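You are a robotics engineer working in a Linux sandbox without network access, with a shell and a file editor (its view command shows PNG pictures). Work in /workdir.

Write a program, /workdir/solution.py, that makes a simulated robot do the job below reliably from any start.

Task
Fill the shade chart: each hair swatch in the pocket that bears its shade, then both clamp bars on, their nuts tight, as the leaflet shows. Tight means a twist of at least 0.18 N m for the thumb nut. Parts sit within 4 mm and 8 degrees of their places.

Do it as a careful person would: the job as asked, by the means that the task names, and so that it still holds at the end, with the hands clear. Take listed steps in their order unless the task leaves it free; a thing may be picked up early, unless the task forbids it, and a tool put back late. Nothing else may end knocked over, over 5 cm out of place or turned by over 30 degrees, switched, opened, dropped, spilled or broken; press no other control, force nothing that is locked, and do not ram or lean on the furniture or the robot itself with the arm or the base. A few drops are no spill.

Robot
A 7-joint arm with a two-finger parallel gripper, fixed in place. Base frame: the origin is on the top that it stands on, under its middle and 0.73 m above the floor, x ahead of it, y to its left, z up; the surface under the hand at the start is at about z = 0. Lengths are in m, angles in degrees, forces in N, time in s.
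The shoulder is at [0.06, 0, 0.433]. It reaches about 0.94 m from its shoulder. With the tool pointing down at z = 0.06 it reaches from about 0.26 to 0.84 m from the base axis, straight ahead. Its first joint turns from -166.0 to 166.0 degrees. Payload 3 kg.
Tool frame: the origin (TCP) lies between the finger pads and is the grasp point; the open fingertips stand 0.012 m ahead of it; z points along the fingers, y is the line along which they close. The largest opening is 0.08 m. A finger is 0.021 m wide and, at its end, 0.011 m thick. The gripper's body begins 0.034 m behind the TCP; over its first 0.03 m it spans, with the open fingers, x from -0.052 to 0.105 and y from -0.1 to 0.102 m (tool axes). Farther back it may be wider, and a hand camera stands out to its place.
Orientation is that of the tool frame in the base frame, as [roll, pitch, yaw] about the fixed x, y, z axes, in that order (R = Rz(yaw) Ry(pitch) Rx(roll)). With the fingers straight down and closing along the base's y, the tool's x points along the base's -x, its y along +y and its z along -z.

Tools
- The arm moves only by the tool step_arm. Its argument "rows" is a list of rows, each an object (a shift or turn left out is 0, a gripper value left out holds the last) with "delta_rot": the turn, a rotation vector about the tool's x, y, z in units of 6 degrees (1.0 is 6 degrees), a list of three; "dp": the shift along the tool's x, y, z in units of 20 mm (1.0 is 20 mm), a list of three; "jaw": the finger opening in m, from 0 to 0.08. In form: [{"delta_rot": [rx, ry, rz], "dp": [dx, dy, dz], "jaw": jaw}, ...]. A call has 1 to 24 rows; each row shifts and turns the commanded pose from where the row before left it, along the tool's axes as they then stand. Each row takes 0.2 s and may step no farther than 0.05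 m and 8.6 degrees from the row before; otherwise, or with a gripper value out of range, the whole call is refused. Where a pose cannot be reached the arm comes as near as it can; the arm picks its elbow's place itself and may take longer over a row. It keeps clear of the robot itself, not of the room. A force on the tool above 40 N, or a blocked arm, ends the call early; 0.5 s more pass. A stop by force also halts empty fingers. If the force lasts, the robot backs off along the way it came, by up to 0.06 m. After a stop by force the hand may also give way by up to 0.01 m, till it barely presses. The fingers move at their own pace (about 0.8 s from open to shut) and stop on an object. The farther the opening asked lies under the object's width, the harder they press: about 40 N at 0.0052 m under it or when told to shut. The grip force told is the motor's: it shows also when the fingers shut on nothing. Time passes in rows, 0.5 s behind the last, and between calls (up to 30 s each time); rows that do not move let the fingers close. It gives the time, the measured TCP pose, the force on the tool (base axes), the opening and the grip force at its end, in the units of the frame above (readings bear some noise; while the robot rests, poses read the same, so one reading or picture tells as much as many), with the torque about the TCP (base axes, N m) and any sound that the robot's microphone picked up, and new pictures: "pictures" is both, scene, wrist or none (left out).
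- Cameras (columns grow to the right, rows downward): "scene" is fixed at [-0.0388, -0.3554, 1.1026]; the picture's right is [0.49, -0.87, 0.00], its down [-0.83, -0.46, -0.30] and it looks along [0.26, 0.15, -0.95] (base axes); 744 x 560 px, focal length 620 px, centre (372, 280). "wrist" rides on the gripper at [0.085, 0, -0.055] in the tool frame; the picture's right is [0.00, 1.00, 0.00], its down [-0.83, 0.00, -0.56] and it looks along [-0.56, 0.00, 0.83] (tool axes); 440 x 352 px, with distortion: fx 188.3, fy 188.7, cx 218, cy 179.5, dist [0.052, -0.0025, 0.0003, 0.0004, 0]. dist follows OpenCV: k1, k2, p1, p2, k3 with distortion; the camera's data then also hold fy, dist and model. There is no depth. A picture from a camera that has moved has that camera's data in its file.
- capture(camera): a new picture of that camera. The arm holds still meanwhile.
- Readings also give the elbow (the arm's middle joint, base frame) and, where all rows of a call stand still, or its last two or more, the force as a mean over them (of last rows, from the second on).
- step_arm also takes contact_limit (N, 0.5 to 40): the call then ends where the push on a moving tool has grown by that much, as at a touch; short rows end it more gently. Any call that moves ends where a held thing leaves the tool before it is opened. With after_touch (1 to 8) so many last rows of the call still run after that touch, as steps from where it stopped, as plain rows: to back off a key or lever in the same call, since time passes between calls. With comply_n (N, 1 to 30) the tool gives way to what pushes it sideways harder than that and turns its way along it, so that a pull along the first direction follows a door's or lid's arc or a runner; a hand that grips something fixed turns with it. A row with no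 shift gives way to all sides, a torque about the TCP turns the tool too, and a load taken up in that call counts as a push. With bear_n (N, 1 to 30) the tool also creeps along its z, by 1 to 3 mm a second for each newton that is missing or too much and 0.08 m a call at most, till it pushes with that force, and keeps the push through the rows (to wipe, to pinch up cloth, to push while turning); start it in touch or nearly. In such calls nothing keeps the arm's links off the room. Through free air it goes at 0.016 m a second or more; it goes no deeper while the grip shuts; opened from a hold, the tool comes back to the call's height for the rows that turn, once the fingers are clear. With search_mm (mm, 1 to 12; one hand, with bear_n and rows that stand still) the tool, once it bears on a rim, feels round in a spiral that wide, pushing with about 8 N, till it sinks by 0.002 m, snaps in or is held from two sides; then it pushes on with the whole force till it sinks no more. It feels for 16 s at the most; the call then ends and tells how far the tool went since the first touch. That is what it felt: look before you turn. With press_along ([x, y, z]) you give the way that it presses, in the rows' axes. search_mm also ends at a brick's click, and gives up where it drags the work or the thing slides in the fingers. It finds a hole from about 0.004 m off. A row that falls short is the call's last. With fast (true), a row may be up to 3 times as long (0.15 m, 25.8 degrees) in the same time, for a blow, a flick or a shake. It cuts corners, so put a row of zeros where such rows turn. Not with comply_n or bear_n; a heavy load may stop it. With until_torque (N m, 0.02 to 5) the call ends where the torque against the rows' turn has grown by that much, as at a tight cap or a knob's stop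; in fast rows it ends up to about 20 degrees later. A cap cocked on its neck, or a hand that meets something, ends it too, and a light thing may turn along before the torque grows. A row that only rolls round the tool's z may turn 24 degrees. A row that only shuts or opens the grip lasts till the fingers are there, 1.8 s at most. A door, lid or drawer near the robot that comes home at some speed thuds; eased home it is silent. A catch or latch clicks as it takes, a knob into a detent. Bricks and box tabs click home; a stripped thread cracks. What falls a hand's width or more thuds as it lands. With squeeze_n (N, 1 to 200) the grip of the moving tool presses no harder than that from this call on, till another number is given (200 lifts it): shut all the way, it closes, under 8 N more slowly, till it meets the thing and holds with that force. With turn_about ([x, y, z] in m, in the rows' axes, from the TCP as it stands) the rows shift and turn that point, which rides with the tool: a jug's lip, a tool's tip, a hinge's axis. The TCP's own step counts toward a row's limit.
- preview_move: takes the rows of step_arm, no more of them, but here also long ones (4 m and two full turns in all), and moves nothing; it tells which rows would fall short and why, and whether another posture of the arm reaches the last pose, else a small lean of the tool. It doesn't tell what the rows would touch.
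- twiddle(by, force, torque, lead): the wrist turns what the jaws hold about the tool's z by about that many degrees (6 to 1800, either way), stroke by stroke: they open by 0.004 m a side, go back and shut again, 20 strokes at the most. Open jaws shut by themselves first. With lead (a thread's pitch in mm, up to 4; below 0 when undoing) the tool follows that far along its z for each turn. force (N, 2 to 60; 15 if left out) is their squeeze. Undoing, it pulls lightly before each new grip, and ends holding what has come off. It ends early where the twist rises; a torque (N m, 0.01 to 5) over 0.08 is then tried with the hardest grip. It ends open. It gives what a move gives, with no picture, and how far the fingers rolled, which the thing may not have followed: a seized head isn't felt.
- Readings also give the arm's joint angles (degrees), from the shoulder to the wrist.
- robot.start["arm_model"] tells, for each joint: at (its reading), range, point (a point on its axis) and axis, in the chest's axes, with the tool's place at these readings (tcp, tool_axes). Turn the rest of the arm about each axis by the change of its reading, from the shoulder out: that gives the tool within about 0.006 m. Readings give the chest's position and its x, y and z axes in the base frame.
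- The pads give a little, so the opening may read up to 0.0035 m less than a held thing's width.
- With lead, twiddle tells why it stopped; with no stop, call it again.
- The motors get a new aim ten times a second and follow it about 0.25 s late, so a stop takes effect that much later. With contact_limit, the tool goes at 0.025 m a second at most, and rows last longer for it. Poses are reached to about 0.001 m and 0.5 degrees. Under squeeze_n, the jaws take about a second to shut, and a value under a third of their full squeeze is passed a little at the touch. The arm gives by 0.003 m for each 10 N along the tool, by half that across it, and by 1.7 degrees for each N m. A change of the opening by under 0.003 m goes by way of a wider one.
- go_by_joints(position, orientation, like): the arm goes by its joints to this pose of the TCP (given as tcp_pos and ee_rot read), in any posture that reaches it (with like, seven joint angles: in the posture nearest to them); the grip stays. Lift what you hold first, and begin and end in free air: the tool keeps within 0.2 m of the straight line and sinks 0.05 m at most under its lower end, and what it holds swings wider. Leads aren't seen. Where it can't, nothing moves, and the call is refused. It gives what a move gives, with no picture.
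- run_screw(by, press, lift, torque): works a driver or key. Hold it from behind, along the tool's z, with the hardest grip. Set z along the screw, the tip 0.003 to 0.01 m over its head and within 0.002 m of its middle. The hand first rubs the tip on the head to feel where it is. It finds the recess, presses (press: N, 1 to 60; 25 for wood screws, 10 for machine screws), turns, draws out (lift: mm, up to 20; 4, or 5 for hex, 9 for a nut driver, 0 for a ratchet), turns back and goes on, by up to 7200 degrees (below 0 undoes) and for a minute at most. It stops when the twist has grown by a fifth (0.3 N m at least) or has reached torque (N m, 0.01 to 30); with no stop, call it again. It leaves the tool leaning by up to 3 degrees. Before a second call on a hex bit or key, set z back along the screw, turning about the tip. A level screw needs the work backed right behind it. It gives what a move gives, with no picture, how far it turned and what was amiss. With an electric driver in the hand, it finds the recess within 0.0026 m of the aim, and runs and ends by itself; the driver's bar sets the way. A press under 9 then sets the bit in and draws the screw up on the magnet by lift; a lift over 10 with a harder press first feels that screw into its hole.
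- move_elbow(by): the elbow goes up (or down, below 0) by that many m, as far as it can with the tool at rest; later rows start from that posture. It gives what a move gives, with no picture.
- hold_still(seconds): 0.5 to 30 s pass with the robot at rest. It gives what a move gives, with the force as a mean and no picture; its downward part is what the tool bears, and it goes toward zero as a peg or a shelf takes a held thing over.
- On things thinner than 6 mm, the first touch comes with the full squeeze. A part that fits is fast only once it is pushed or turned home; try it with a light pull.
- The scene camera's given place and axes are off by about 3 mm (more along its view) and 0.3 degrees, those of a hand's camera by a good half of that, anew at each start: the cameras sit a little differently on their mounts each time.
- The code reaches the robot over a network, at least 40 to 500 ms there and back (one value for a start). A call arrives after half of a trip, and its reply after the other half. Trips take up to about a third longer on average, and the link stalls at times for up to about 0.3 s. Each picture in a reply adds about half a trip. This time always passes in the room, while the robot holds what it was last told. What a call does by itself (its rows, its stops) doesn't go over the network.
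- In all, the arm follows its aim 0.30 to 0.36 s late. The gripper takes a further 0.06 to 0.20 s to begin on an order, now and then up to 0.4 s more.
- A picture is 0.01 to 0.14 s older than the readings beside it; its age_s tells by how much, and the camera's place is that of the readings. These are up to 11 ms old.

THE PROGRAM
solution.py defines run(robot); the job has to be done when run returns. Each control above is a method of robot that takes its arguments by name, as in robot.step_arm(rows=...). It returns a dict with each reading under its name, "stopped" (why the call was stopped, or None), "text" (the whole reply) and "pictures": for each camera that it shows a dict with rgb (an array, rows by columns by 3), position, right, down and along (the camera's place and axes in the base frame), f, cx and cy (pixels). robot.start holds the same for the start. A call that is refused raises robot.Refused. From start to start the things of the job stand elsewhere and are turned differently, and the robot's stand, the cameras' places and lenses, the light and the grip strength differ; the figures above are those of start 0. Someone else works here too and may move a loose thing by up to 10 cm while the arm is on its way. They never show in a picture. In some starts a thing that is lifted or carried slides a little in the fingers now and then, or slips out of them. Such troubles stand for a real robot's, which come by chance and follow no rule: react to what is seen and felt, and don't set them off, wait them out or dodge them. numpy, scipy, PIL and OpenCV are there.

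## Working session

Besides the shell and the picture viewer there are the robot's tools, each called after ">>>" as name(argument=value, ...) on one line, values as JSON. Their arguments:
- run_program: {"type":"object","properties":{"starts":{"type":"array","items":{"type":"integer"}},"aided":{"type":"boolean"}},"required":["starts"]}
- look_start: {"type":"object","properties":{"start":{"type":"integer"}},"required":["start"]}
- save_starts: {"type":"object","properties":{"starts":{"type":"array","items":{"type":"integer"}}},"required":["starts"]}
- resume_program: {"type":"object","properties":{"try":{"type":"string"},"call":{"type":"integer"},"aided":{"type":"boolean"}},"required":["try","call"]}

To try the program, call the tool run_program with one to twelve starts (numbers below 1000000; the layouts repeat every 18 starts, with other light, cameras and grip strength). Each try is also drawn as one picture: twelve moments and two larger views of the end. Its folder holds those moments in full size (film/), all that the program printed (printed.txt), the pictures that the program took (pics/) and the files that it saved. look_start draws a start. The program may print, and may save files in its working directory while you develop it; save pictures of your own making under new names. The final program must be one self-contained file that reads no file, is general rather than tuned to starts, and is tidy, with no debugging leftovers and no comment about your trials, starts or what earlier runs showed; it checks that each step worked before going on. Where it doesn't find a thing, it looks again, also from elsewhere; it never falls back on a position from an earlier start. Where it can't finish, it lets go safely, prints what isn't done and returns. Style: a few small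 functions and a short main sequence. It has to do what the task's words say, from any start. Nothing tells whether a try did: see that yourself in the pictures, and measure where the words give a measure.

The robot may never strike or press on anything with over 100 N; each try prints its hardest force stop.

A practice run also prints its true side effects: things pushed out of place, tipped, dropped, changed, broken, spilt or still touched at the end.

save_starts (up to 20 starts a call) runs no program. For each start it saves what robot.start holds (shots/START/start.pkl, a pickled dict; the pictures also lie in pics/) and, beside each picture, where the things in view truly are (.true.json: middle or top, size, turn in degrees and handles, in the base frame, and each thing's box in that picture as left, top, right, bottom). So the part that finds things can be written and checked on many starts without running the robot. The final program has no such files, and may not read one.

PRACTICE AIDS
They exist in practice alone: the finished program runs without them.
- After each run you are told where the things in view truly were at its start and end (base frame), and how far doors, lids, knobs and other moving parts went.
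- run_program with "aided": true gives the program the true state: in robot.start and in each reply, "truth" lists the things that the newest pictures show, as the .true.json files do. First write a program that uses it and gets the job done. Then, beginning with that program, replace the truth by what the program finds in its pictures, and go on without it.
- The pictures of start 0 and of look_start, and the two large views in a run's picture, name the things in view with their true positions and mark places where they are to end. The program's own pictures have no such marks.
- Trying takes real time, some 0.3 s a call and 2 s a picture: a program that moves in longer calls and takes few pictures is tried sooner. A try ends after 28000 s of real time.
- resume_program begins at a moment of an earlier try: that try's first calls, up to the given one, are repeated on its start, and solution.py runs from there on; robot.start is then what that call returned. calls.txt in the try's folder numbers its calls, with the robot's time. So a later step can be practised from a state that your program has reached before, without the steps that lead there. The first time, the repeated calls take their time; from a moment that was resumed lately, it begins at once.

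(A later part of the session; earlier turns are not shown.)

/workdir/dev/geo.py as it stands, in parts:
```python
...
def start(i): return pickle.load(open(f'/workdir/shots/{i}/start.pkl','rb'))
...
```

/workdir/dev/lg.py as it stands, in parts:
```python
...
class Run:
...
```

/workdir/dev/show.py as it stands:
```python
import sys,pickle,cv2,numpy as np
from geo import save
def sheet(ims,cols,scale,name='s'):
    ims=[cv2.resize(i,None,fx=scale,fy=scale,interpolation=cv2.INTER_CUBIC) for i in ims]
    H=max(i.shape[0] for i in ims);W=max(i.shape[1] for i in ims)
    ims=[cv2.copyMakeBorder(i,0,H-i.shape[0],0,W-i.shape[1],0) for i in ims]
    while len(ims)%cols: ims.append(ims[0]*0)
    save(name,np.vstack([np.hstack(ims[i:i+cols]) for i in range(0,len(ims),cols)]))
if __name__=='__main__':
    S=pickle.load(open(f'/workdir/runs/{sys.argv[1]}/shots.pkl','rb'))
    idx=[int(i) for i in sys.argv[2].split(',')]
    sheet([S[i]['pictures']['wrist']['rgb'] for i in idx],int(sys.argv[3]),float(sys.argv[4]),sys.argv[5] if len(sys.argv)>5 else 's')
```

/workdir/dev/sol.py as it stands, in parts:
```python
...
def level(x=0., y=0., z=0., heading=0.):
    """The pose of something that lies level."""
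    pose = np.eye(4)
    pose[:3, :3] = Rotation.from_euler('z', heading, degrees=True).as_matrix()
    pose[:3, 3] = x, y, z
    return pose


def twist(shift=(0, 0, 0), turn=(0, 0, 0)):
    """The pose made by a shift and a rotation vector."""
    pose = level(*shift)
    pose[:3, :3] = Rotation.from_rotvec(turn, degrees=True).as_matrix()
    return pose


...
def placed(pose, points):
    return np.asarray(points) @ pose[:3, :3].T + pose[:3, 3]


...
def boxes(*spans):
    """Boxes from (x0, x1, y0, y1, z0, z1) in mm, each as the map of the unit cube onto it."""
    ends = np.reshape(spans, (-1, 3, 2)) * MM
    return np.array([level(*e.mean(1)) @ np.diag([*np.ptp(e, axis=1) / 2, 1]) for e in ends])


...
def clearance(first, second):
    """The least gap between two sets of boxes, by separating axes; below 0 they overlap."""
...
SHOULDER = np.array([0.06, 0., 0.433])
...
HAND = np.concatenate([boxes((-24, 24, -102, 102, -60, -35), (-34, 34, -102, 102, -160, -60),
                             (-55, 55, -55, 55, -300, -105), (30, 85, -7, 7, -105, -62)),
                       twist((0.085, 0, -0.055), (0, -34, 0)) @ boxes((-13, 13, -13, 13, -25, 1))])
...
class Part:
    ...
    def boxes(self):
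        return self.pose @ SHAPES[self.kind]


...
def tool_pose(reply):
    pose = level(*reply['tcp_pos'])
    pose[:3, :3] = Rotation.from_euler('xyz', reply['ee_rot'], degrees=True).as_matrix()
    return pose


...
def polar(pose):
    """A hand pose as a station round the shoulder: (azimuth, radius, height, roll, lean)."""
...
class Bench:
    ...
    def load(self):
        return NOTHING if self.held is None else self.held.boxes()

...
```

View /workdir/start0/pics/000_scene.png

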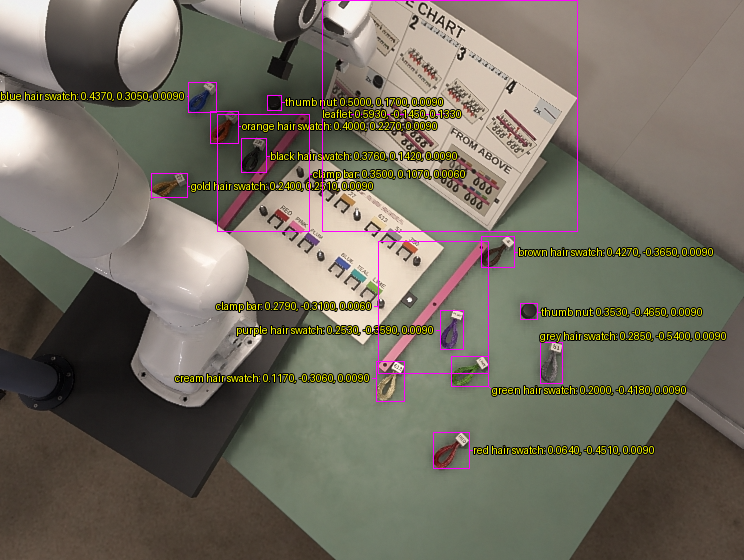

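```bash
cd /workdir/dev; ls ../runs/017_start3 ../runs/017_start3/film; cat ../runs/017_start3/printed.txt; cat ../runs/017_start3/log.txt | cut -c1-220; python lg.py 017_start3 calls 120 140 | cut -c1-250
```

```text
../runs/017_start3:
calls.txt
film
film.png
log.pkl
log.txt
pics
printed.txt
solution.py

../runs/017_start3/film:
00_0s.png
01_26s.png
02_58s.png
03_83s.png
04_111s.png
05_142s.png
06_174s.png
07_224s.png
08_292s.png
09_364s.png
10_457s.png
11_541s.png
near bar: it has shifted between the fingers
[   2    1.8] go 0 15 2 [80.    0.42  0.31  0.   25.  ]
[   4    5.9] go 0 8 2 [48.    0.42  0.31  0.   25.  ]
[   6    8.7] go 0 8 2 [16.    0.42  0.31  0.   25.  ]
[   8   11.5] go 0 8 2 [-16.     0.42   0.31   0.    25.  ]
[  10   14.3] go 0 8 2 [-48.     0.42   0.31   0.    25.  ]
[  12   17.1] go 0 8 2 [-80.     0.42   0.31   0.    25.  ]
[  14   19.9] go 0 14 2 [-18.7    0.32   0.17   8.34  20.  ]
[  16   25.6] go 0 14 2 [-3.15  0.26  0.1  82.8  15.  ]
[  18   29.6] go 0 14 2 [-6.13  0.31  0.09 -4.23 15.  ]
[  20   33.6] go 0 5 2 [-21.41   0.24   0.09  11.06  15.  ]
[  22   35.8] go 0 5 2 [-31.     0.33   0.09  20.64  15.  ]
[  24   38.0] go 0 14 2 [-36.34   0.29   0.1  -64.02  15.  ]
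[  25   42.0] chart [308.17 -93.23] -10.4038 0.9337 6
[  25   42.0] ===== far bar
[  26   42.0] go 0 14 2 [-50.48   0.41   0.1   39.98  15.  ]
[  27   54.8] step bar 1.0492
[  27   54.8] seen bar [ 279.07 -309.67] -10.35 0.9523 ('clamp bar', array([0. , 0.3]), np.float64(-0.3))
[  27   54.8] grip 0 10.0 0.0 0.028
[  28   54.8] go 0 4 2 [-54.72   0.38   0.03  44.37  10.  ]
[  33   63.4] gripped 0.0154
[  33   63.4] step bar 0.5312
[  33   63.4] slide 0.6 ('clamp bar', array([-0.4, -0.2]), np.float64(-0.3))
[  34   63.4] go 4 14 2 [-18.8    0.32   0.08 -81.6   10.1 ]
[  35   68.6] carried 0.0154 0.8297 0.8297
[  38   74.3] lowered [-0.47  0.24 -0.6 ] [0.1, -1.0, -0.1]
[  40   75.9] go 3 3 2 [-18.81   0.32   0.09 -81.59  10.1 ]
[  41   78.3] sits 0.2115 0.5938
[  41   78.3] ===== near bar
[  42   78.3] go 0 15 2 [ 26.89   0.28   0.1  -28.39  15.  ]
[  43   82.5] step bar 0.9457
[  43   82.5] seen bar [262.88 125.29] -1.5 0.9886 ('clamp bar', array([-0.1,  0.3]), np.float64(-0.5))
[  43   82.5] grip 7 40.0 0.03 0.028
[  44   82.5] go 0 6 2 [ 28.13   0.26   0.04 -29.63  40.  ]
[  49   91.5] gripped 0.015
[  49   91.5] step bar 1.3973
[  49   91.5] slide -1.2 ('clamp bar', array([0.1, 0.3]), np.float64(-0.4))
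[  50   91.5] go 2 21 5 [-14.71   0.21   0.08  94.3   39.9 ]
[  51   98.2] carried 0.015 0.3969 0.3969
[  51   98.2] SETBACK near bar it has shifted between the fingers
[  52   98.2] go 0 12 2 [36.    0.38  0.04  0.   39.9 ]
[  56  108.1] go 4 6 2 [36.    0.39  0.1   0.   15.  ]
[  57  111.2] step bar 0.7174
[  57  111.2] seen bar [343.35 205.79] 36.15 0.9947 ('clamp bar', array([-0.6,  0.2]), np.float64(0.1))
[  57  111.2] grip 11 40.0 0.06 0.028
[  58  111.2] go 0 6 2 [36.01  0.41  0.04  0.14 40.  ]
[  63  120.5] gripped 0.0148
[  63  120.5] step bar 1.4341
[  63  120.5] slide -0.9 ('clamp bar', array([0.1, 0.6]), np.float64(-0.1))
[  64  120.5] go 4 12 2 [-6.56  0.21  0.08 86.15 40.1 ]
[  65  125.3] carried 0.0148 0.7886 0.7976
[  68  131.1] lowered [-0.06  0.15 -0.2 ] [-0.1, -0.2, 1.0]
[  70  132.3] go 2 3 2 [-6.52  0.21  0.09 86.11 40.  ]
[  71  134.4] sits 0.7785 0.7785
[  71  134.4] ===== far nut
[  72  134.4] go 0 11 2 [21.13  0.46  0.12 87.49 -0.  ]
[  73  137.9] seen nut [496.08 147.78] -0.0 0.8981 ('thumb nut', array([-0.4,  1.3]), np.float64(71.0))
[  73  137.9] grip 0 20.0 0.0 0.04
[  74  137.9] go 0 7 2 [18.72  0.46  0.04 56.28 20.  ]
[  79  147.3] gripped 0.0252
[  79  147.3] step nut 0.5976
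[  79  147.3] slide -2.2 ('thumb nut', array([ 1.4, -0.6]), np.float64(146.1))
[  80  147.3] go 4 20 3 [-18.96   0.32   0.08  -6.45  20.2 ]
[  82  154.8] carried 0.0252 0.5917 0.6726
[  85  158.9] lowered [ 0.79 -0.41 11.6 ] [0.9, -0.5, 0.0]
[  86  164.1] felt [-1.53  0.59  5.7 ] stopped in row 4: it sank and bears again, or is held from t
[  87  165.8] range 0 71.0886 -108.9114
[  92  180.4] turned -109.1 [ 0.29  0.01 -0.3 ] [-1.2, 0.2, 0.7] [-0.03, -0.01, 0.01] 0.025 11.6 
[  94  190.1] turned -109.1 [ 0.29  0.01 -0.5 ] [-1.5, 2.3, 0.1] [-0.01, -0.02, 0.03] 0.0252 8.6 
[  96  199.7] turned -109.3 [-0.11 -0.79  0.  ] [1.1, -4.2, 0.0] [-0.03, 0.02, -0.01] 0.0253 8.3 
[  98  209.4] turned -109.1 [ 0.29 -0.49 -0.1 ] [-1.4, 0.7, -0.2] [-0.04, -0.02, 0.02] 0.0248 8.8 
[ 100  219.8] turned -108.9 [ 0.19 -0.19 -0.8 ] [0.9, -0.7, -3.3] [-0.03, 0.0, 0.0] 0.0249 8.6 
[ 102  230.3] turned -109.2 [ 0.39  0.31 -0.6 ] [1.8, 3.3, -0.6] [0.05, -0.07, 0.06] 0.0247 8.9 
[ 104  241.0] turned -109.0 [ 0.39 -0.09 -0.2 ] [-1.2, 1.4, -0.9] [-0.02, -0.06, -0.05] 0.0246 8.6 
[ 106  252.5] turned -109.0 [ 0.39  0.11 -0.4 ] [0.5, -0.6, -3.3] [-0.05, -0.01, -0.01] 0.0248 8.4 
[ 108  262.0] turned -109.4 [-0.21 -0.69  0.7 ] [-2.2, -2.6, 0.0] [-0.02, 0.03, 0.01] 0.0248 9.4 
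[ 110  272.5] turned -109.3 [ 0.29 -0.29  0.3 ] [-1.4, -2.3, 0.5] [-0.03, 0.05, 0.02] 0.0246 8.8 
[ 112  282.2] turned -109.0 [ 0.19 -0.39  0.3 ] [-1.4, -0.3, 0.6] [-0.03, -0.09, 0.07] 0.0246 8.6 
[ 114  291.8] stopped -104.4 [0.29 0.01 0.3 ] [0.1, 0.3, -0.5] [0.0, -0.04, -0.13] 0.0249 8.7 stopped in row 24: the torque grew by th
[ 116  299.0] shut 71.6 [ 0.29  0.01 -0.4 ] [-2.8, 1.3, -0.6] [-0.1, 0.21, 0.12] 0.0244 42.5 
[ 117  302.8] tight 58.6 [ 0.29 -0.09 -0.4 ] [-0.5, -1.5, 3.2] [0.03, -0.03, -0.17] 0.0244 43.2 stopped in row 8: the torque grew by the
[ 119  306.0] shut 71.2 [ 0.29 -0.09  0.4 ] [-0.2, 0.7, 0.0] [-0.08, 0.12, -0.1] 0.0251 43.4 
[ 120  308.0] tight 60.8 [ 0.29 -0.09  0.4 ] [-0.8, 2.7, 7.5] [0.17, 0.32, -0.27] 0.0242 42.6 stopped in row 7: the torque grew by the
[ 122  311.0] shut 71.8 [-0.11 -0.79 -0.8 ] [3.3, -0.3, 5.7] [0.14, -0.05, -0.11] 0.0252 42.6 
[ 123  315.6] tight 52.9 [ 0.09 -0.09 -0.5 ] [0.1, 3.1, -0.4] [0.03, 0.3, -0.01] 0.0243 42.8 stopped in row 11: the torque grew by th
[ 125  319.4] go 2 3 2 [-18.91   0.32   0.08   0.01  -0.  ]
[ 126  321.5] sits 0.0087 0.5896
[ 126  321.5] ===== near nut
[ 127  321.5] go 0 17 3 [-42.37   0.59   0.2   88.06  -0.  ]
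[ 128  326.4] seen nut [ 484.56 -414.01] -0.0 0.8198 ('thumb nut', array([0.4, 1.8]), np.float64(112.0))
[ 128  326.4] grip 1 30.0 0.0 0.04
[ 129  326.4] go 0 18 3 [-44.28   0.59   0.04 -15.72  30.  ]
[ 134  338.3] gripped 0.0258
[ 134  338.3] step nut 0.7246
[ 134  338.3] slide -3.8 ('thumb nut', array([-1.3, -1. ]), np.float64(53.8))
[ 135  338.3] go 2 23 3 [-23.12   0.22   0.08  -2.28  30.  ]
[ 137  346.0] carried 0.0258 0.8617 0.8617
[ 140  350.5] lowered [-0.92  0.22  5.6 ] [-1.6, 1.6, 1.7]
[ 141  351.9] range 20 56.919 -68.081
[ 146  363.6] turned -68.2 [-0.14  0.75  0.13] [0.9, 5.0, 0.5] [0.02, -0.02, 0.02] 0.0264 9.3 
[ 148  371.6] turned -68.2 [ 0.06  0.25 -0.17] [0.5, 2.2, -0.2] [0.0, 0.01, 0.01] 0.0258 10.1 
[ 150  379.2] turned -68.0 [0.06 0.25 0.03] [3.3, 2.7, -0.1] [0.01, 0.04, 0.01] 0.0247 7.9 
[ 152  387.2] turned -67.9 [-0.04 -0.25  0.13] [2.4, -0.2, -0.3] [0.0, 0.01, 0.01] 0.0254 10.5 
[ 154  394.8] turned -68.1 [-0.34  0.35  0.43] [2.2, 6.0, 2.7] [0.0, -0.04, 0.02] 0.0262 11.0 
[ 156  402.7] turned -67.9 [-0.04  0.25  0.43] [3.9, 0.4, 0.2] [-0.04, 0.02, 0.07] 0.0264 10.5 
[ 158  410.2] turned -68.1 [ 0.06  0.35 -0.07] [0.7, 2.4, -0.9] [0.01, -0.04, 0.04] 0.0247 7.3 
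[ 160  417.8] turned -68.3 [ 0.16  0.55 -0.37] [0.6, 3.5, 0.2] [-0.02, -0.01, 0.05] 0.0258 10.4 
[ 162  425.9] turned -68.2 [0.06 0.05 0.43] [5.3, 3.6, -0.6] [-0.02, -0.01, 0.04] 0.0263 10.7 
[ 164  434.1] turned -68.0 [ 0.06  0.25 -0.17] [3.0, 1.2, -0.2] [-0.02, -0.06, 0.06] 0.026 10.5 
[ 166  441.6] turned -68.0 [ 0.16  0.05 -0.17] [2.3, 0.6, -0.2] [0.03, -0.03, 0.05] 0.0249 7.2 
[ 168  449.2] turned -68.1 [-0.24  0.65 -0.77] [2.7, 5.2, 0.2] [0.0, -0.02, 0.07] 0.0255 10.3 
[ 170  457.2] turned -67.9 [-0.04  0.15  0.13] [4.0, 4.0, 0.7] [0.03, -0.05, 0.01] 0.0265 10.8 
[ 172  465.4] turned -68.1 [-0.14  0.55 -0.37] [3.6, 4.3, 0.2] [0.0, 0.01, 0.03] 0.0261 9.8 
[ 174  473.2] turned -68.2 [-0.04  0.15 -0.47] [3.0, 0.7, -0.4] [-0.06, 0.01, 0.05] 0.0246 10.7 
[ 176  480.9] turned -68.1 [-0.04  0.25  0.03] [2.2, 3.0, -1.0] [-0.02, 0.0, 0.05] 0.0257 9.5 
[ 178  488.5] turned -68.0 [-0.14  0.55 -0.27] [3.5, 5.3, 1.0] [0.04, -0.07, 0.03] 0.026 10.5 
[ 180  497.6] turned -68.2 [0.16 0.35 0.63] [2.7, 2.2, -0.4] [-0.04, -0.02, 0.05] 0.0247 11.2 
[ 182  502.9] stopped 56.3 [-0.44 -0.65  0.03] [0.6, 1.5, -0.1] [0.02, 0.0, -0.04] 0.0258 10.6 stopped in row 3: the torque grew by the
[ 184  505.6] shut 57.6 [-0.54 -0.85 -0.07] [2.0, -2.3, -0.2] [-0.13, -0.15, 0.05] 0.0247 43.2 
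[ 185  506.6] tight 57.1 [-0.64 -0.95 -0.07] [0.8, -0.2, 0.0] [0.03, 0.03, -0.04] 0.025 43.0 stopped in row 2: the torque grew by the
[ 187  509.8] shut 57.5 [ 0.16  0.05 -0.27] [0.7, 0.6, 2.6] [0.11, 0.04, -0.04] 0.0248 43.2 
[ 188  512.7] tight 45.3 [ 0.26  0.05 -0.17] [-0.5, -0.4, -0.1] [-0.18, -0.12, 0.0] 0.0247 43.2 stopped in row 8: the torque grew by the
[ 190  515.6] shut 56.9 [ 0.26  0.15 -0.07] [0.5, 1.5, 7.4] [0.04, 0.0, -0.14] 0.0247 42.5 
[ 191  517.2] tight 51.0 [ 0.36  0.25 -0.17] [0.2, 0.9, 1.7] [0.06, 0.01, -0.43] 0.0242 43.1 stopped in row 5: the torque grew by the
[ 193  520.0] go 2 3 2 [-23.09   0.21   0.09  17.51  20.  ]
[ 194  522.1] sits 0.3336 0.5835
[ 195  522.1] go 0 6 2 [-18.71   0.32   0.17   8.31  20.  ]
[ 197  524.5] go 0 14 2 [-3.17  0.26  0.1  82.77 15.  ]
[ 199  528.7] go 0 14 2 [-6.15  0.31  0.09 -4.25 15.  ]
[ 201  532.8] go 0 5 2 [-21.42   0.24   0.09  11.01  15.  ]
[ 203  535.0] go 0 5 2 [-31.01   0.33   0.09  20.6   15.  ]
[ 205  537.2] go 0 14 2 [-36.34   0.29   0.1  -64.07  15.  ]
[ 206  541.2] END real 547.4315 cpu 25.615
120 308.0 step_arm 24 {'until_torque': 0.3} [0.3601, -0.1028, 0.0579] [-179.8, 0.1, -119.2] [-0.8, 2.7, 7.5] [0.17, 0.32, -0.27] 0.0242 42.6 stopped in row 7: the torque grew by the amount asked; the c []
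121 309.6 step_arm 3 {} [0.3589, -0.1036, 0.0565] [-179.8, 0.1, -108.0] [0.2, -0.7, -0.6] [-0.01, 0.0, -0.03] 0.035 0.1  []
122 311.0 step_arm 2 {'squeeze_n': 200} [0.3597, -0.1035, 0.0567] [-179.8, 0.1, -108.2] [3.3, -0.3, 5.7] [0.14, -0.05, -0.11] 0.0252 42.6  ['mean force: [1.76, -0.33, 1.45]']
123 315.6 step_arm 24 {'until_torque': 0.4} [0.3599, -0.1028, 0.057] [-179.9, 0.2, -127.1] [0.1, 3.1, -0.4] [0.03, 0.3, -0.01] 0.0243 42.8 stopped in row 11: the torque grew by the amount asked; the  []
124 319.4 step_arm 10 {} [0.3597, -0.103, 0.0577] [-180.0, 0.0, 161.7] [-0.2, 1.2, -0.7] [0.01, 0.02, -0.02] 0.0354 0.1  []
126 321.5 step_arm 6 {'pictures': 'wrist'} [0.3601, -0.1019, 0.0825] [-180.0, 0.0, 161.7] [0.2, -0.3, -0.2] [0.01, 0.0, -0.02] 0.0354 0.0  ['mean force: [-0.07, 0.13, 0.23]']
128 326.4 step_arm 18 {'pictures': 'wrist'} [0.4991, -0.3967, 0.2005] [-179.9, -0.1, -133.9] [-0.4, -0.2, 0.8] [0.0, -0.01, -0.02] 0.0354 0.1  []
130 332.9 step_arm 20 {} [0.4872, -0.4123, 0.0388] [-180.0, -30.0, 120.7] [-0.1, 0.9, 0.0] [-0.01, 0.02, -0.03] 0.0403 0.0  []
131 334.0 step_arm 2 {} [0.4843, -0.4143, 0.0365] [-180.0, -30.0, 120.7] [0.4, 0.3, 0.2] [-0.02, -0.01, 0.01] 0.0403 0.0  []
132 335.2 step_arm 2 {} [0.4845, -0.4143, 0.0366] [-180.0, -30.0, 120.7] [-0.2, -0.1, 0.8] [-0.01, 0.01, 0.02] 0.0403 0.0  []
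133 336.8 step_arm 4 {'contact_limit': 5} [0.4855, -0.4147, 0.0186] [-179.9, -30.0, 120.7] [-0.7, -1.2, 0.6] [-0.02, -0.02, 0.0] 0.0403 0.1  []
134 338.3 step_arm 2 {'squeeze_n': 200, 'pictures': 'wrist'} [0.4855, -0.4147, 0.0186] [-179.9, -30.0, 120.7] [-0.3, -0.6, 0.9] [0.0, -0.01, 0.04] 0.0258 43.2  ['mean force: [0.13, 0.05, 0.52]']
136 344.6 step_arm 24 {} [0.2579, -0.0899, 0.0919] [-179.9, -29.9, 154.9] [0.1, -0.4, -0.5] [-0.02, 0.0, -0.02] 0.0258 42.7  []
137 346.0 step_arm 3 {'pictures': 'wrist'} [0.2571, -0.088, 0.0802] [-179.9, -29.9, 154.9] [0.2, 0.5, -0.1] [-0.01, 0.05, -0.02] 0.0258 43.2  []
138 347.2 step_arm 2 {} [0.2603, -0.0855, 0.0823] [-179.9, -29.9, 154.9] [0.3, 0.3, -0.2] [0.02, 0.01, 0.01] 0.0258 42.8  []
139 348.4 step_arm 2 {} [0.2604, -0.086, 0.0813] [-179.9, -29.9, 154.9] [0.4, -0.9, 0.8] [-0.04, 0.0, -0.01] 0.0258 43.3  []
140 350.5 step_arm 8 {'contact_limit': 10} [0.2591, -0.085, 0.0652] [-179.9, -30.2, 155.0] [-1.6, 1.6, 1.7] [0.01, 0.11, -0.02] 0.0257 42.7 stopped in row 8: the force on the tool changed by as much a []
```

```bash
cd /workdir/dev; ls ../shots | head -30; cat > t14.py <<'E'
import pickle,numpy as np,sys
from lg import Run
from sol import *
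st=pickle.load(open('/workdir/shots/3/start.pkl','rb'))
m=st['arm_model']
print(m)
R=Run('017_start3')
print(R.by[130][3].keys())
E
python t14.py | cut -c1-2500
```

```text
0
1
10
11
12
13
14
15
16
17
2
3
4
5
6
7
8
9
{'at': [12.52, -18.81, 1.72, 151.94, 0.77, 46.87, 13.63], 'range': [[-164.0, 164.0], [-99.0, 99.0], [-164.0, 164.0], [6.0, 174.0], [-164.0, 164.0], [-33.0, 179.0], [-209.0, 119.0]], 'point': [[0.06, 0.0, 0.0], [0.06, 0.0, 0.0], [-0.0395, -0.0221, 0.2992], [0.0362, -0.0027, 0.3257], [0.3631, 0.0776, 0.1234], [0.3631, 0.0776, 0.1234], [0.4486, 0.0984, 0.0164]], 'axis': [[0.0, 0.0, 1.0], [-0.2168, 0.9762, 0.0], [-0.3148, -0.0699, 0.9466], [-0.2444, 0.9696, -0.0097], [0.7092, 0.172, -0.6837], [-0.2355, 0.9719, 0.0001], [0.0, 0.0001, -1.0]], 'slides': [False, False, False, False, False, False, False], 'tcp': [0.4486, 0.0984, -0.0836], 'tool_axes': [[-1.0, 0.0002, 0.0], [0.0002, 1.0, 0.0001], [0.0, 0.0001, -1.0]]}
dict_keys(['stopped', 'text', 'clock', 'tcp_pos', 'ee_rot', 'wrist_force', 'ft_torque', 'finger_gap', 'gripper_force', 'joint angles', 'elbow', "joints allow a turn about the tool's z of", 'chest position', 'chest axes', 'truth', 'pictures'])
```

```bash
cd /workdir/dev; cat fake.py h1.py; cat show.py
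```

```text
"""kinematic stand-in for the robot: exercises the planning only"""
import sys,pickle,time,io,contextlib
import numpy as np, sol
from sol import *
L=pickle.load(open('/workdir/dev/layouts.pkl','rb'))
ORDER='black brown gold cream grey orange red pink purple blue teal green'.split()
class Fake:
    class Refused(Exception): pass
    def __init__(s):
        s.pose=hand_pose(.484,.035,.268,0);s.gap=.08;s.roll=0;s.n=0;s.rows=0;s.width=None;s.path=[];s.start=s.reply()
    def reply(s,stopped=None):
        return {'tcp_pos':s.pose[:3,3].tolist(),'ee_rot':Rotation.from_matrix(s.pose[:3,:3]).as_euler('xyz',degrees=True).tolist(),'finger_gap':s.gap,'stopped':stopped,'text':'','joint angles':[0]*6+[-s.roll],'wrist_force':[0,0,0],'ft_torque':[0,0,0],'gripper_force':0,'clock':0,'pictures':{'wrist':{'position':[0,0,0],'right':[1,0,0],'down':[0,1,0],'along':[0,0,1]}}}
    def step_arm(s,rows,**k):
        s.n+=1;s.rows+=len(rows);assert 1<=len(rows)<=24
        for r in rows:
            d,w=np.array(r.get('dp',[0,0,0]))*.02,np.array(r.get('delta_rot',[0,0,0]))*6;f=3 if k.get('fast') else 1
            assert np.linalg.norm(d)<=.05*f and np.linalg.norm(w)<=8.6*f,(d,w)
            s.pose=s.pose@twist(d,w);s.path.append(s.pose)
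            if 'jaw' in r: s.gap=r['jaw'] if r['jaw'] or not s.width else s.width-.001
        return s.reply()
    def preview_move(s,rows): return {'text':'every row is in reach'}
def layout(i,turn=0,shift=(0,0),seed=None):
    chart,lf,parts=L[i];G=level(*shift,0,turn)
    return G@chart,G@lf,[(k,n,G@p) for k,n,p in parts]
def setup(lay):
    chart,lf,parts=lay;robot=Fake();bench=Bench(robot)
    bench.board,bench.leaflet,bench.chart=chart@CHART,lf@LEAFLET,chart
    bench.loose=[Part(k,p,1,np.array([0,ORDER.index(n),0.])+LOOP_TO_PATCH if n else None,n) for k,n,p in parts]
    bench.table=Delaunay([chart[:2,3],*(placed(part.pose,lattice([-30,30],[-30,30],[0]))[k,:2] for part in bench.loose for k in range(4))])
    bench.empty=[Part('swatch',chart@level(x*MM,y*MM,.01),colour=np.array([0,k,0.]),name=f'swatch {k+1}') for k,(x,y) in enumerate(POCKETS)]
    bench.empty+=[Part(kind,chart@level(x*MM,0,z,90),name=f'{row} {kind}') for kind,z in (('bar',.029),('nut',.041)) for x,row in zip(ROWS,('far','near'))]
    return robot,bench
from fake import *
sol.View=lambda r,m:type('V',(),{'colour':None,'tool':tool_pose(r)})();sol.slide=lambda *a:0.;sol.refit_bar=lambda *a:None;sol.face_of=lambda *a:0;sol.likeness=lambda *a:1
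Bench.sightings=lambda s,v,b=None:[Part(p.kind,p.pose,1,p.colour,p.name,None,p.quarters) for p in s.loose]
Bench.look_around=lambda s,*a:[]
_pick=sol.pick
def pick(bench,part,grip,pose):
    bench.arm.robot.width=grip.width
    for n,G in (('',FITTING),('m',MOVING),('r',ROLLING)):
        if grip in G.get(part.kind,[]): ev.append(f'{n}{part.kind[0]}{G[part.kind].index(grip)}')
    return _pick(bench,part,grip,pose)
sol.pick=pick
def nt(*a):
    if a[0]=='go' and a[3]>2: ev.append(f'~{a[3]-2}')
    if a[0]=='range': ev.append(f'({a[1]},{round(a[2]-a[3])})')
sol.note=nt
def trial(lay,label,over=()):
    global ev
    robot,bench=setup(lay);ev=[];t=time.time()
    for k in over: bench.loose[k].quarters=2*(bench.loose[k].kind!='bar')
    for seat in list(bench.empty):
        out=io.StringIO()
        try:
            with contextlib.redirect_stdout(out): fill(bench,seat)
        except Setback as e:
            ev.append('FAIL['+out.getvalue().split('\n')[0]+']');bench.held=None
            p=bench.part_for(seat)
            if p: bench.loose.remove(p)
            bench.empty.remove(seat);bench.filled.append(seat)
        else:
            if out.getvalue(): ev.append('['+out.getvalue().strip()+']')
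        ev.append('|')
    print(label,' '.join(ev).replace(' | ','|'),robot.rows,round(time.time()-t),flush=True)
if __name__=='__main__':
    for i in map(int,sys.argv[1:]): trial(layout(i),i)
import sys,pickle,cv2,numpy as np
from geo import save
def sheet(ims,cols,scale,name='s'):
    ims=[cv2.resize(i,None,fx=scale,fy=scale,interpolation=cv2.INTER_CUBIC) for i in ims]
    H=max(i.shape[0] for i in ims);W=max(i.shape[1] for i in ims)
    ims=[cv2.copyMakeBorder(i,0,H-i.shape[0],0,W-i.shape[1],0) for i in ims]
    while len(ims)%cols: ims.append(ims[0]*0)
    save(name,np.vstack([np.hstack(ims[i:i+cols]) for i in range(0,len(ims),cols)]))
if __name__=='__main__':
    S=pickle.load(open(f'/workdir/runs/{sys.argv[1]}/shots.pkl','rb'))
    idx=[int(i) for i in sys.argv[2].split(',')]
    sheet([S[i]['pictures']['wrist']['rgb'] for i in idx],int(sys.argv[3]),float(sys.argv[4]),sys.argv[5] if len(sys.argv)>5 else 's')
```

```bash
cd /workdir/dev; cat > t14.py <<'E'
import pickle,numpy as np,sys
from lg import Run
from sol import *
st=pickle.load(open('/workdir/shots/3/start.pkl','rb'))
m=st['arm_model']
def fk(q):
    T=level(z=.433);out=[]
    for a,p,ax,qq in zip(m['at'],m['point'],m['axis'],q):
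        T=T@level(*p)@twist(turn=np.array(ax)*(qq-a))@level(*-np.array(p))
        out.append((placed(T,p),T[:3,:3]@ax))
    return out,placed(T,m['tcp'])
def links(q):
    J,tcp=fk(q);W,z5=J[4];y5=J[5][1];a=J[6][1]
    F5=level(*W);F5[:3,:3]=np.column_stack([np.cross(y5,z5),y5,z5])
    F6=level(*W);F6[:3,:3]=np.column_stack([np.cross(y5,-a),y5,-a])
    return F5,F6,J
def approx(pose):
    a=pose[:3,2];P=pose[:3,3]-.207*a
    toward=SHOULDER-P
    for _ in range(2):
        u=toward-a*(a@toward);u/=np.linalg.norm(u);W=P+.088*u
        d=W-SHOULDER;D=np.linalg.norm(d);d/=D
        up=np.array([0,0,1.])-d*d[2];up/=np.linalg.norm(up)
        s=(D*D+.3266**2-.3928**2)/2/D;E=SHOULDER+s*d+np.sqrt(max(.3266**2-s*s,0))*up
        toward=E-P
    return W,E
if __name__=='__main__':
  for name in ('017_start3','017_start8','017_start0','017_start16'):
    R=Run(name);L=R.bench['leaflet'];print(name)
    worst=0
    for n,nm,k,r in R.log:
        if 'joint angles' not in r: continue
        F5,F6,J=links(r['joint angles']);pose=tool_pose(r)
        c5=clearance(F5@boxes((-55,55,-55,130,-264,52)),L)
        c5b=min(clearance(F5@boxes((-55,55,-55,y,-264,52)),L) for y in (55,))
        c5c=min(clearance(F5@boxes((-55,55,-130,y,-264,52)),L) for y in (55,))
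        c6=clearance(F6@boxes((-48,132,-55,45,-52,82)),L)
        W,E=approx(pose)
        if min(c5,c6,c5c)<.012: print(n,polar(pose).round(2),'c5+ %.3f sym %.3f c5- %.3f c6 %.3f hand %.3f'%(c5,c5b,c5c,c6,clearance(pose@HAND,L)),np.round(r['joint angles']),(W-J[4][0]).round(3),(E-J[3][0]).round(3))
E
python t14.py | cut -c1-250
```

```text
017_start3
130 [-43.98   0.59   0.04 -15.32  30.  ] c5+ -0.026 sym 0.027 c5- 0.027 c6 0.036 hand 0.021 [-36.  62. -13.  81.  20.  69.   2.] [-0.01 -0.01 -0.  ] [-0.03 -0.03  0.  ]
131 [-44.32   0.59   0.04 -14.98  30.  ] c5+ -0.027 sym 0.030 c5- 0.030 c6 0.038 hand 0.024 [-36.  62. -13.  80.  20.  69.   2.] [-0.01 -0.01 -0.  ] [-0.03 -0.03  0.  ]
132 [-44.3    0.59   0.04 -15.    30.  ] c5+ -0.027 sym 0.029 c5- 0.029 c6 0.037 hand 0.024 [-36.  62. -13.  80.  20.  69.   2.] [-0.01 -0.01 -0.  ] [-0.03 -0.03  0.  ]
133 [-44.26   0.59   0.02 -14.99  30.  ] c5+ -0.036 sym 0.026 c5- 0.026 c6 0.034 hand 0.027 [-36.  65. -12.  78.  20.  68.   2.] [-0.01 -0.01 -0.  ] [-0.03 -0.03  0.  ]
134 [-44.26   0.59   0.02 -14.99  30.  ] c5+ -0.036 sym 0.026 c5- 0.026 c6 0.034 hand 0.027 [-36.  65. -12.  78.  20.  68.   2.] [-0.01 -0.01 -0.  ] [-0.03 -0.03  0.  ]
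017_start8
74 [26.24  0.58  0.1   3.79 15.1 ] c5+ 0.045 sym 0.045 c5- -0.012 c6 0.049 hand 0.029 [  2.  48.  26. 103. -28.  51.  14.] [-0.01  0.02  0.  ] [-0.03  0.08  0.01]
76 [26.09  0.55  0.04 18.88 19.9 ] c5+ 0.036 sym 0.036 c5- -0.033 c6 0.040 hand 0.039 [  4.  54.  24. 103. -36.  51.   6.] [-0.02  0.02 -0.  ] [-0.04  0.09  0.02]
77 [25.93  0.55  0.04 18.93 19.8 ] c5+ 0.035 sym 0.035 c5- -0.035 c6 0.039 hand 0.038 [  3.  54.  24. 104. -36.  51.   6.] [-0.02  0.02 -0.  ] [-0.04  0.09  0.02]
78 [25.94  0.55  0.04 18.92 19.8 ] c5+ 0.036 sym 0.036 c5- -0.034 c6 0.040 hand 0.038 [  4.  54.  24. 104. -36.  51.   6.] [-0.02  0.02 -0.  ] [-0.04  0.08  0.02]
79 [26.03  0.55  0.02 18.84 19.8 ] c5+ 0.031 sym 0.031 c5- -0.038 c6 0.035 hand 0.041 [  4.  56.  23. 102. -36.  50.   6.] [-0.02  0.02 -0.  ] [-0.04  0.08  0.02]
80 [26.03  0.55  0.02 18.9  19.8 ] c5+ 0.031 sym 0.031 c5- -0.038 c6 0.035 hand 0.041 [  4.  56.  23. 102. -36.  50.   6.] [-0.02  0.02 -0.  ] [-0.04  0.08  0.02]
133 [-39.07   0.55   0.04 -20.33  20.  ] c5+ -0.044 sym 0.025 c5- 0.025 c6 0.042 hand 0.020 [-35.  50.  -6. 104.  16.  46.   7.] [-0.01 -0.01 -0.  ] [-0.01 -0.02  0.  ]
134 [-39.36   0.55   0.04 -19.94  20.  ] c5+ -0.042 sym 0.027 c5- 0.027 c6 0.043 hand 0.023 [-35.  50.  -6. 104.  16.  46.   7.] [-0.01 -0.01 -0.  ] [-0.01 -0.02  0.  ]
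135 [-39.38   0.55   0.04 -19.92  20.  ] c5+ -0.043 sym 0.026 c5- 0.026 c6 0.043 hand 0.024 [-35.  51.  -6. 104.  16.  46.   7.] [-0.01 -0.01 -0.  ] [-0.01 -0.02  0.  ]
136 [-39.38   0.55   0.02 -19.92  20.  ] c5+ -0.046 sym 0.023 c5- 0.023 c6 0.038 hand 0.026 [-35.  53.  -6. 102.  16.  45.   7.] [-0.01 -0.01 -0.  ] [-0.01 -0.02  0.  ]
137 [-39.37   0.55   0.02 -19.93  20.  ] c5+ -0.046 sym 0.023 c5- 0.023 c6 0.038 hand 0.026 [-35.  53.  -6. 102.  16.  44.   7.] [-0.01 -0.01 -0.  ] [-0.01 -0.02  0.  ]
017_start0
89 [21.07  0.53  0.1  -0.07 30.1 ] c5+ 0.061 sym 0.061 c5- -0.002 c6 0.061 hand 0.026 [-11.  53.  36. 101. -30.  69.  19.] [-0.01  0.03  0.  ] [-0.03  0.11  0.03]
017_start16
187 [-2.    0.53  0.03  2.24 20.1 ] c5+ 0.002 sym 0.075 c5- 0.075 c6 0.089 hand 0.032 [ 24.  54. -26. 107.  30.  48. -21.] [-0.01 -0.03  0.  ] [ 0.01 -0.1   0.02]
188 [-2.15  0.53  0.04  2.39 20.1 ] c5+ 0.003 sym 0.075 c5- 0.075 c6 0.090 hand 0.034 [ 24.  53. -26. 107.  30.  48. -21.] [-0.01 -0.03  0.  ] [ 0.01 -0.1   0.02]
189 [-2.15  0.53  0.04  2.39 20.1 ] c5+ 0.002 sym 0.075 c5- 0.075 c6 0.090 hand 0.034 [ 24.  53. -26. 107.  30.  48. -21.] [-0.01 -0.03  0.  ] [ 0.01 -0.1   0.02]
190 [-2.16  0.53  0.02  2.4  20.1 ] c5+ -0.001 sym 0.072 c5- 0.072 c6 0.086 hand 0.032 [ 24.  56. -25. 106.  30.  47. -21.] [-0.01 -0.03  0.  ] [ 0.01 -0.1   0.02]
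191 [-2.15  0.53  0.02  2.39 20.1 ] c5+ -0.001 sym 0.072 c5- 0.072 c6 0.086 hand 0.032 [ 24.  56. -25. 106.  30.  47. -21.] [-0.01 -0.03  0.  ] [ 0.01 -0.1   0.02]
```

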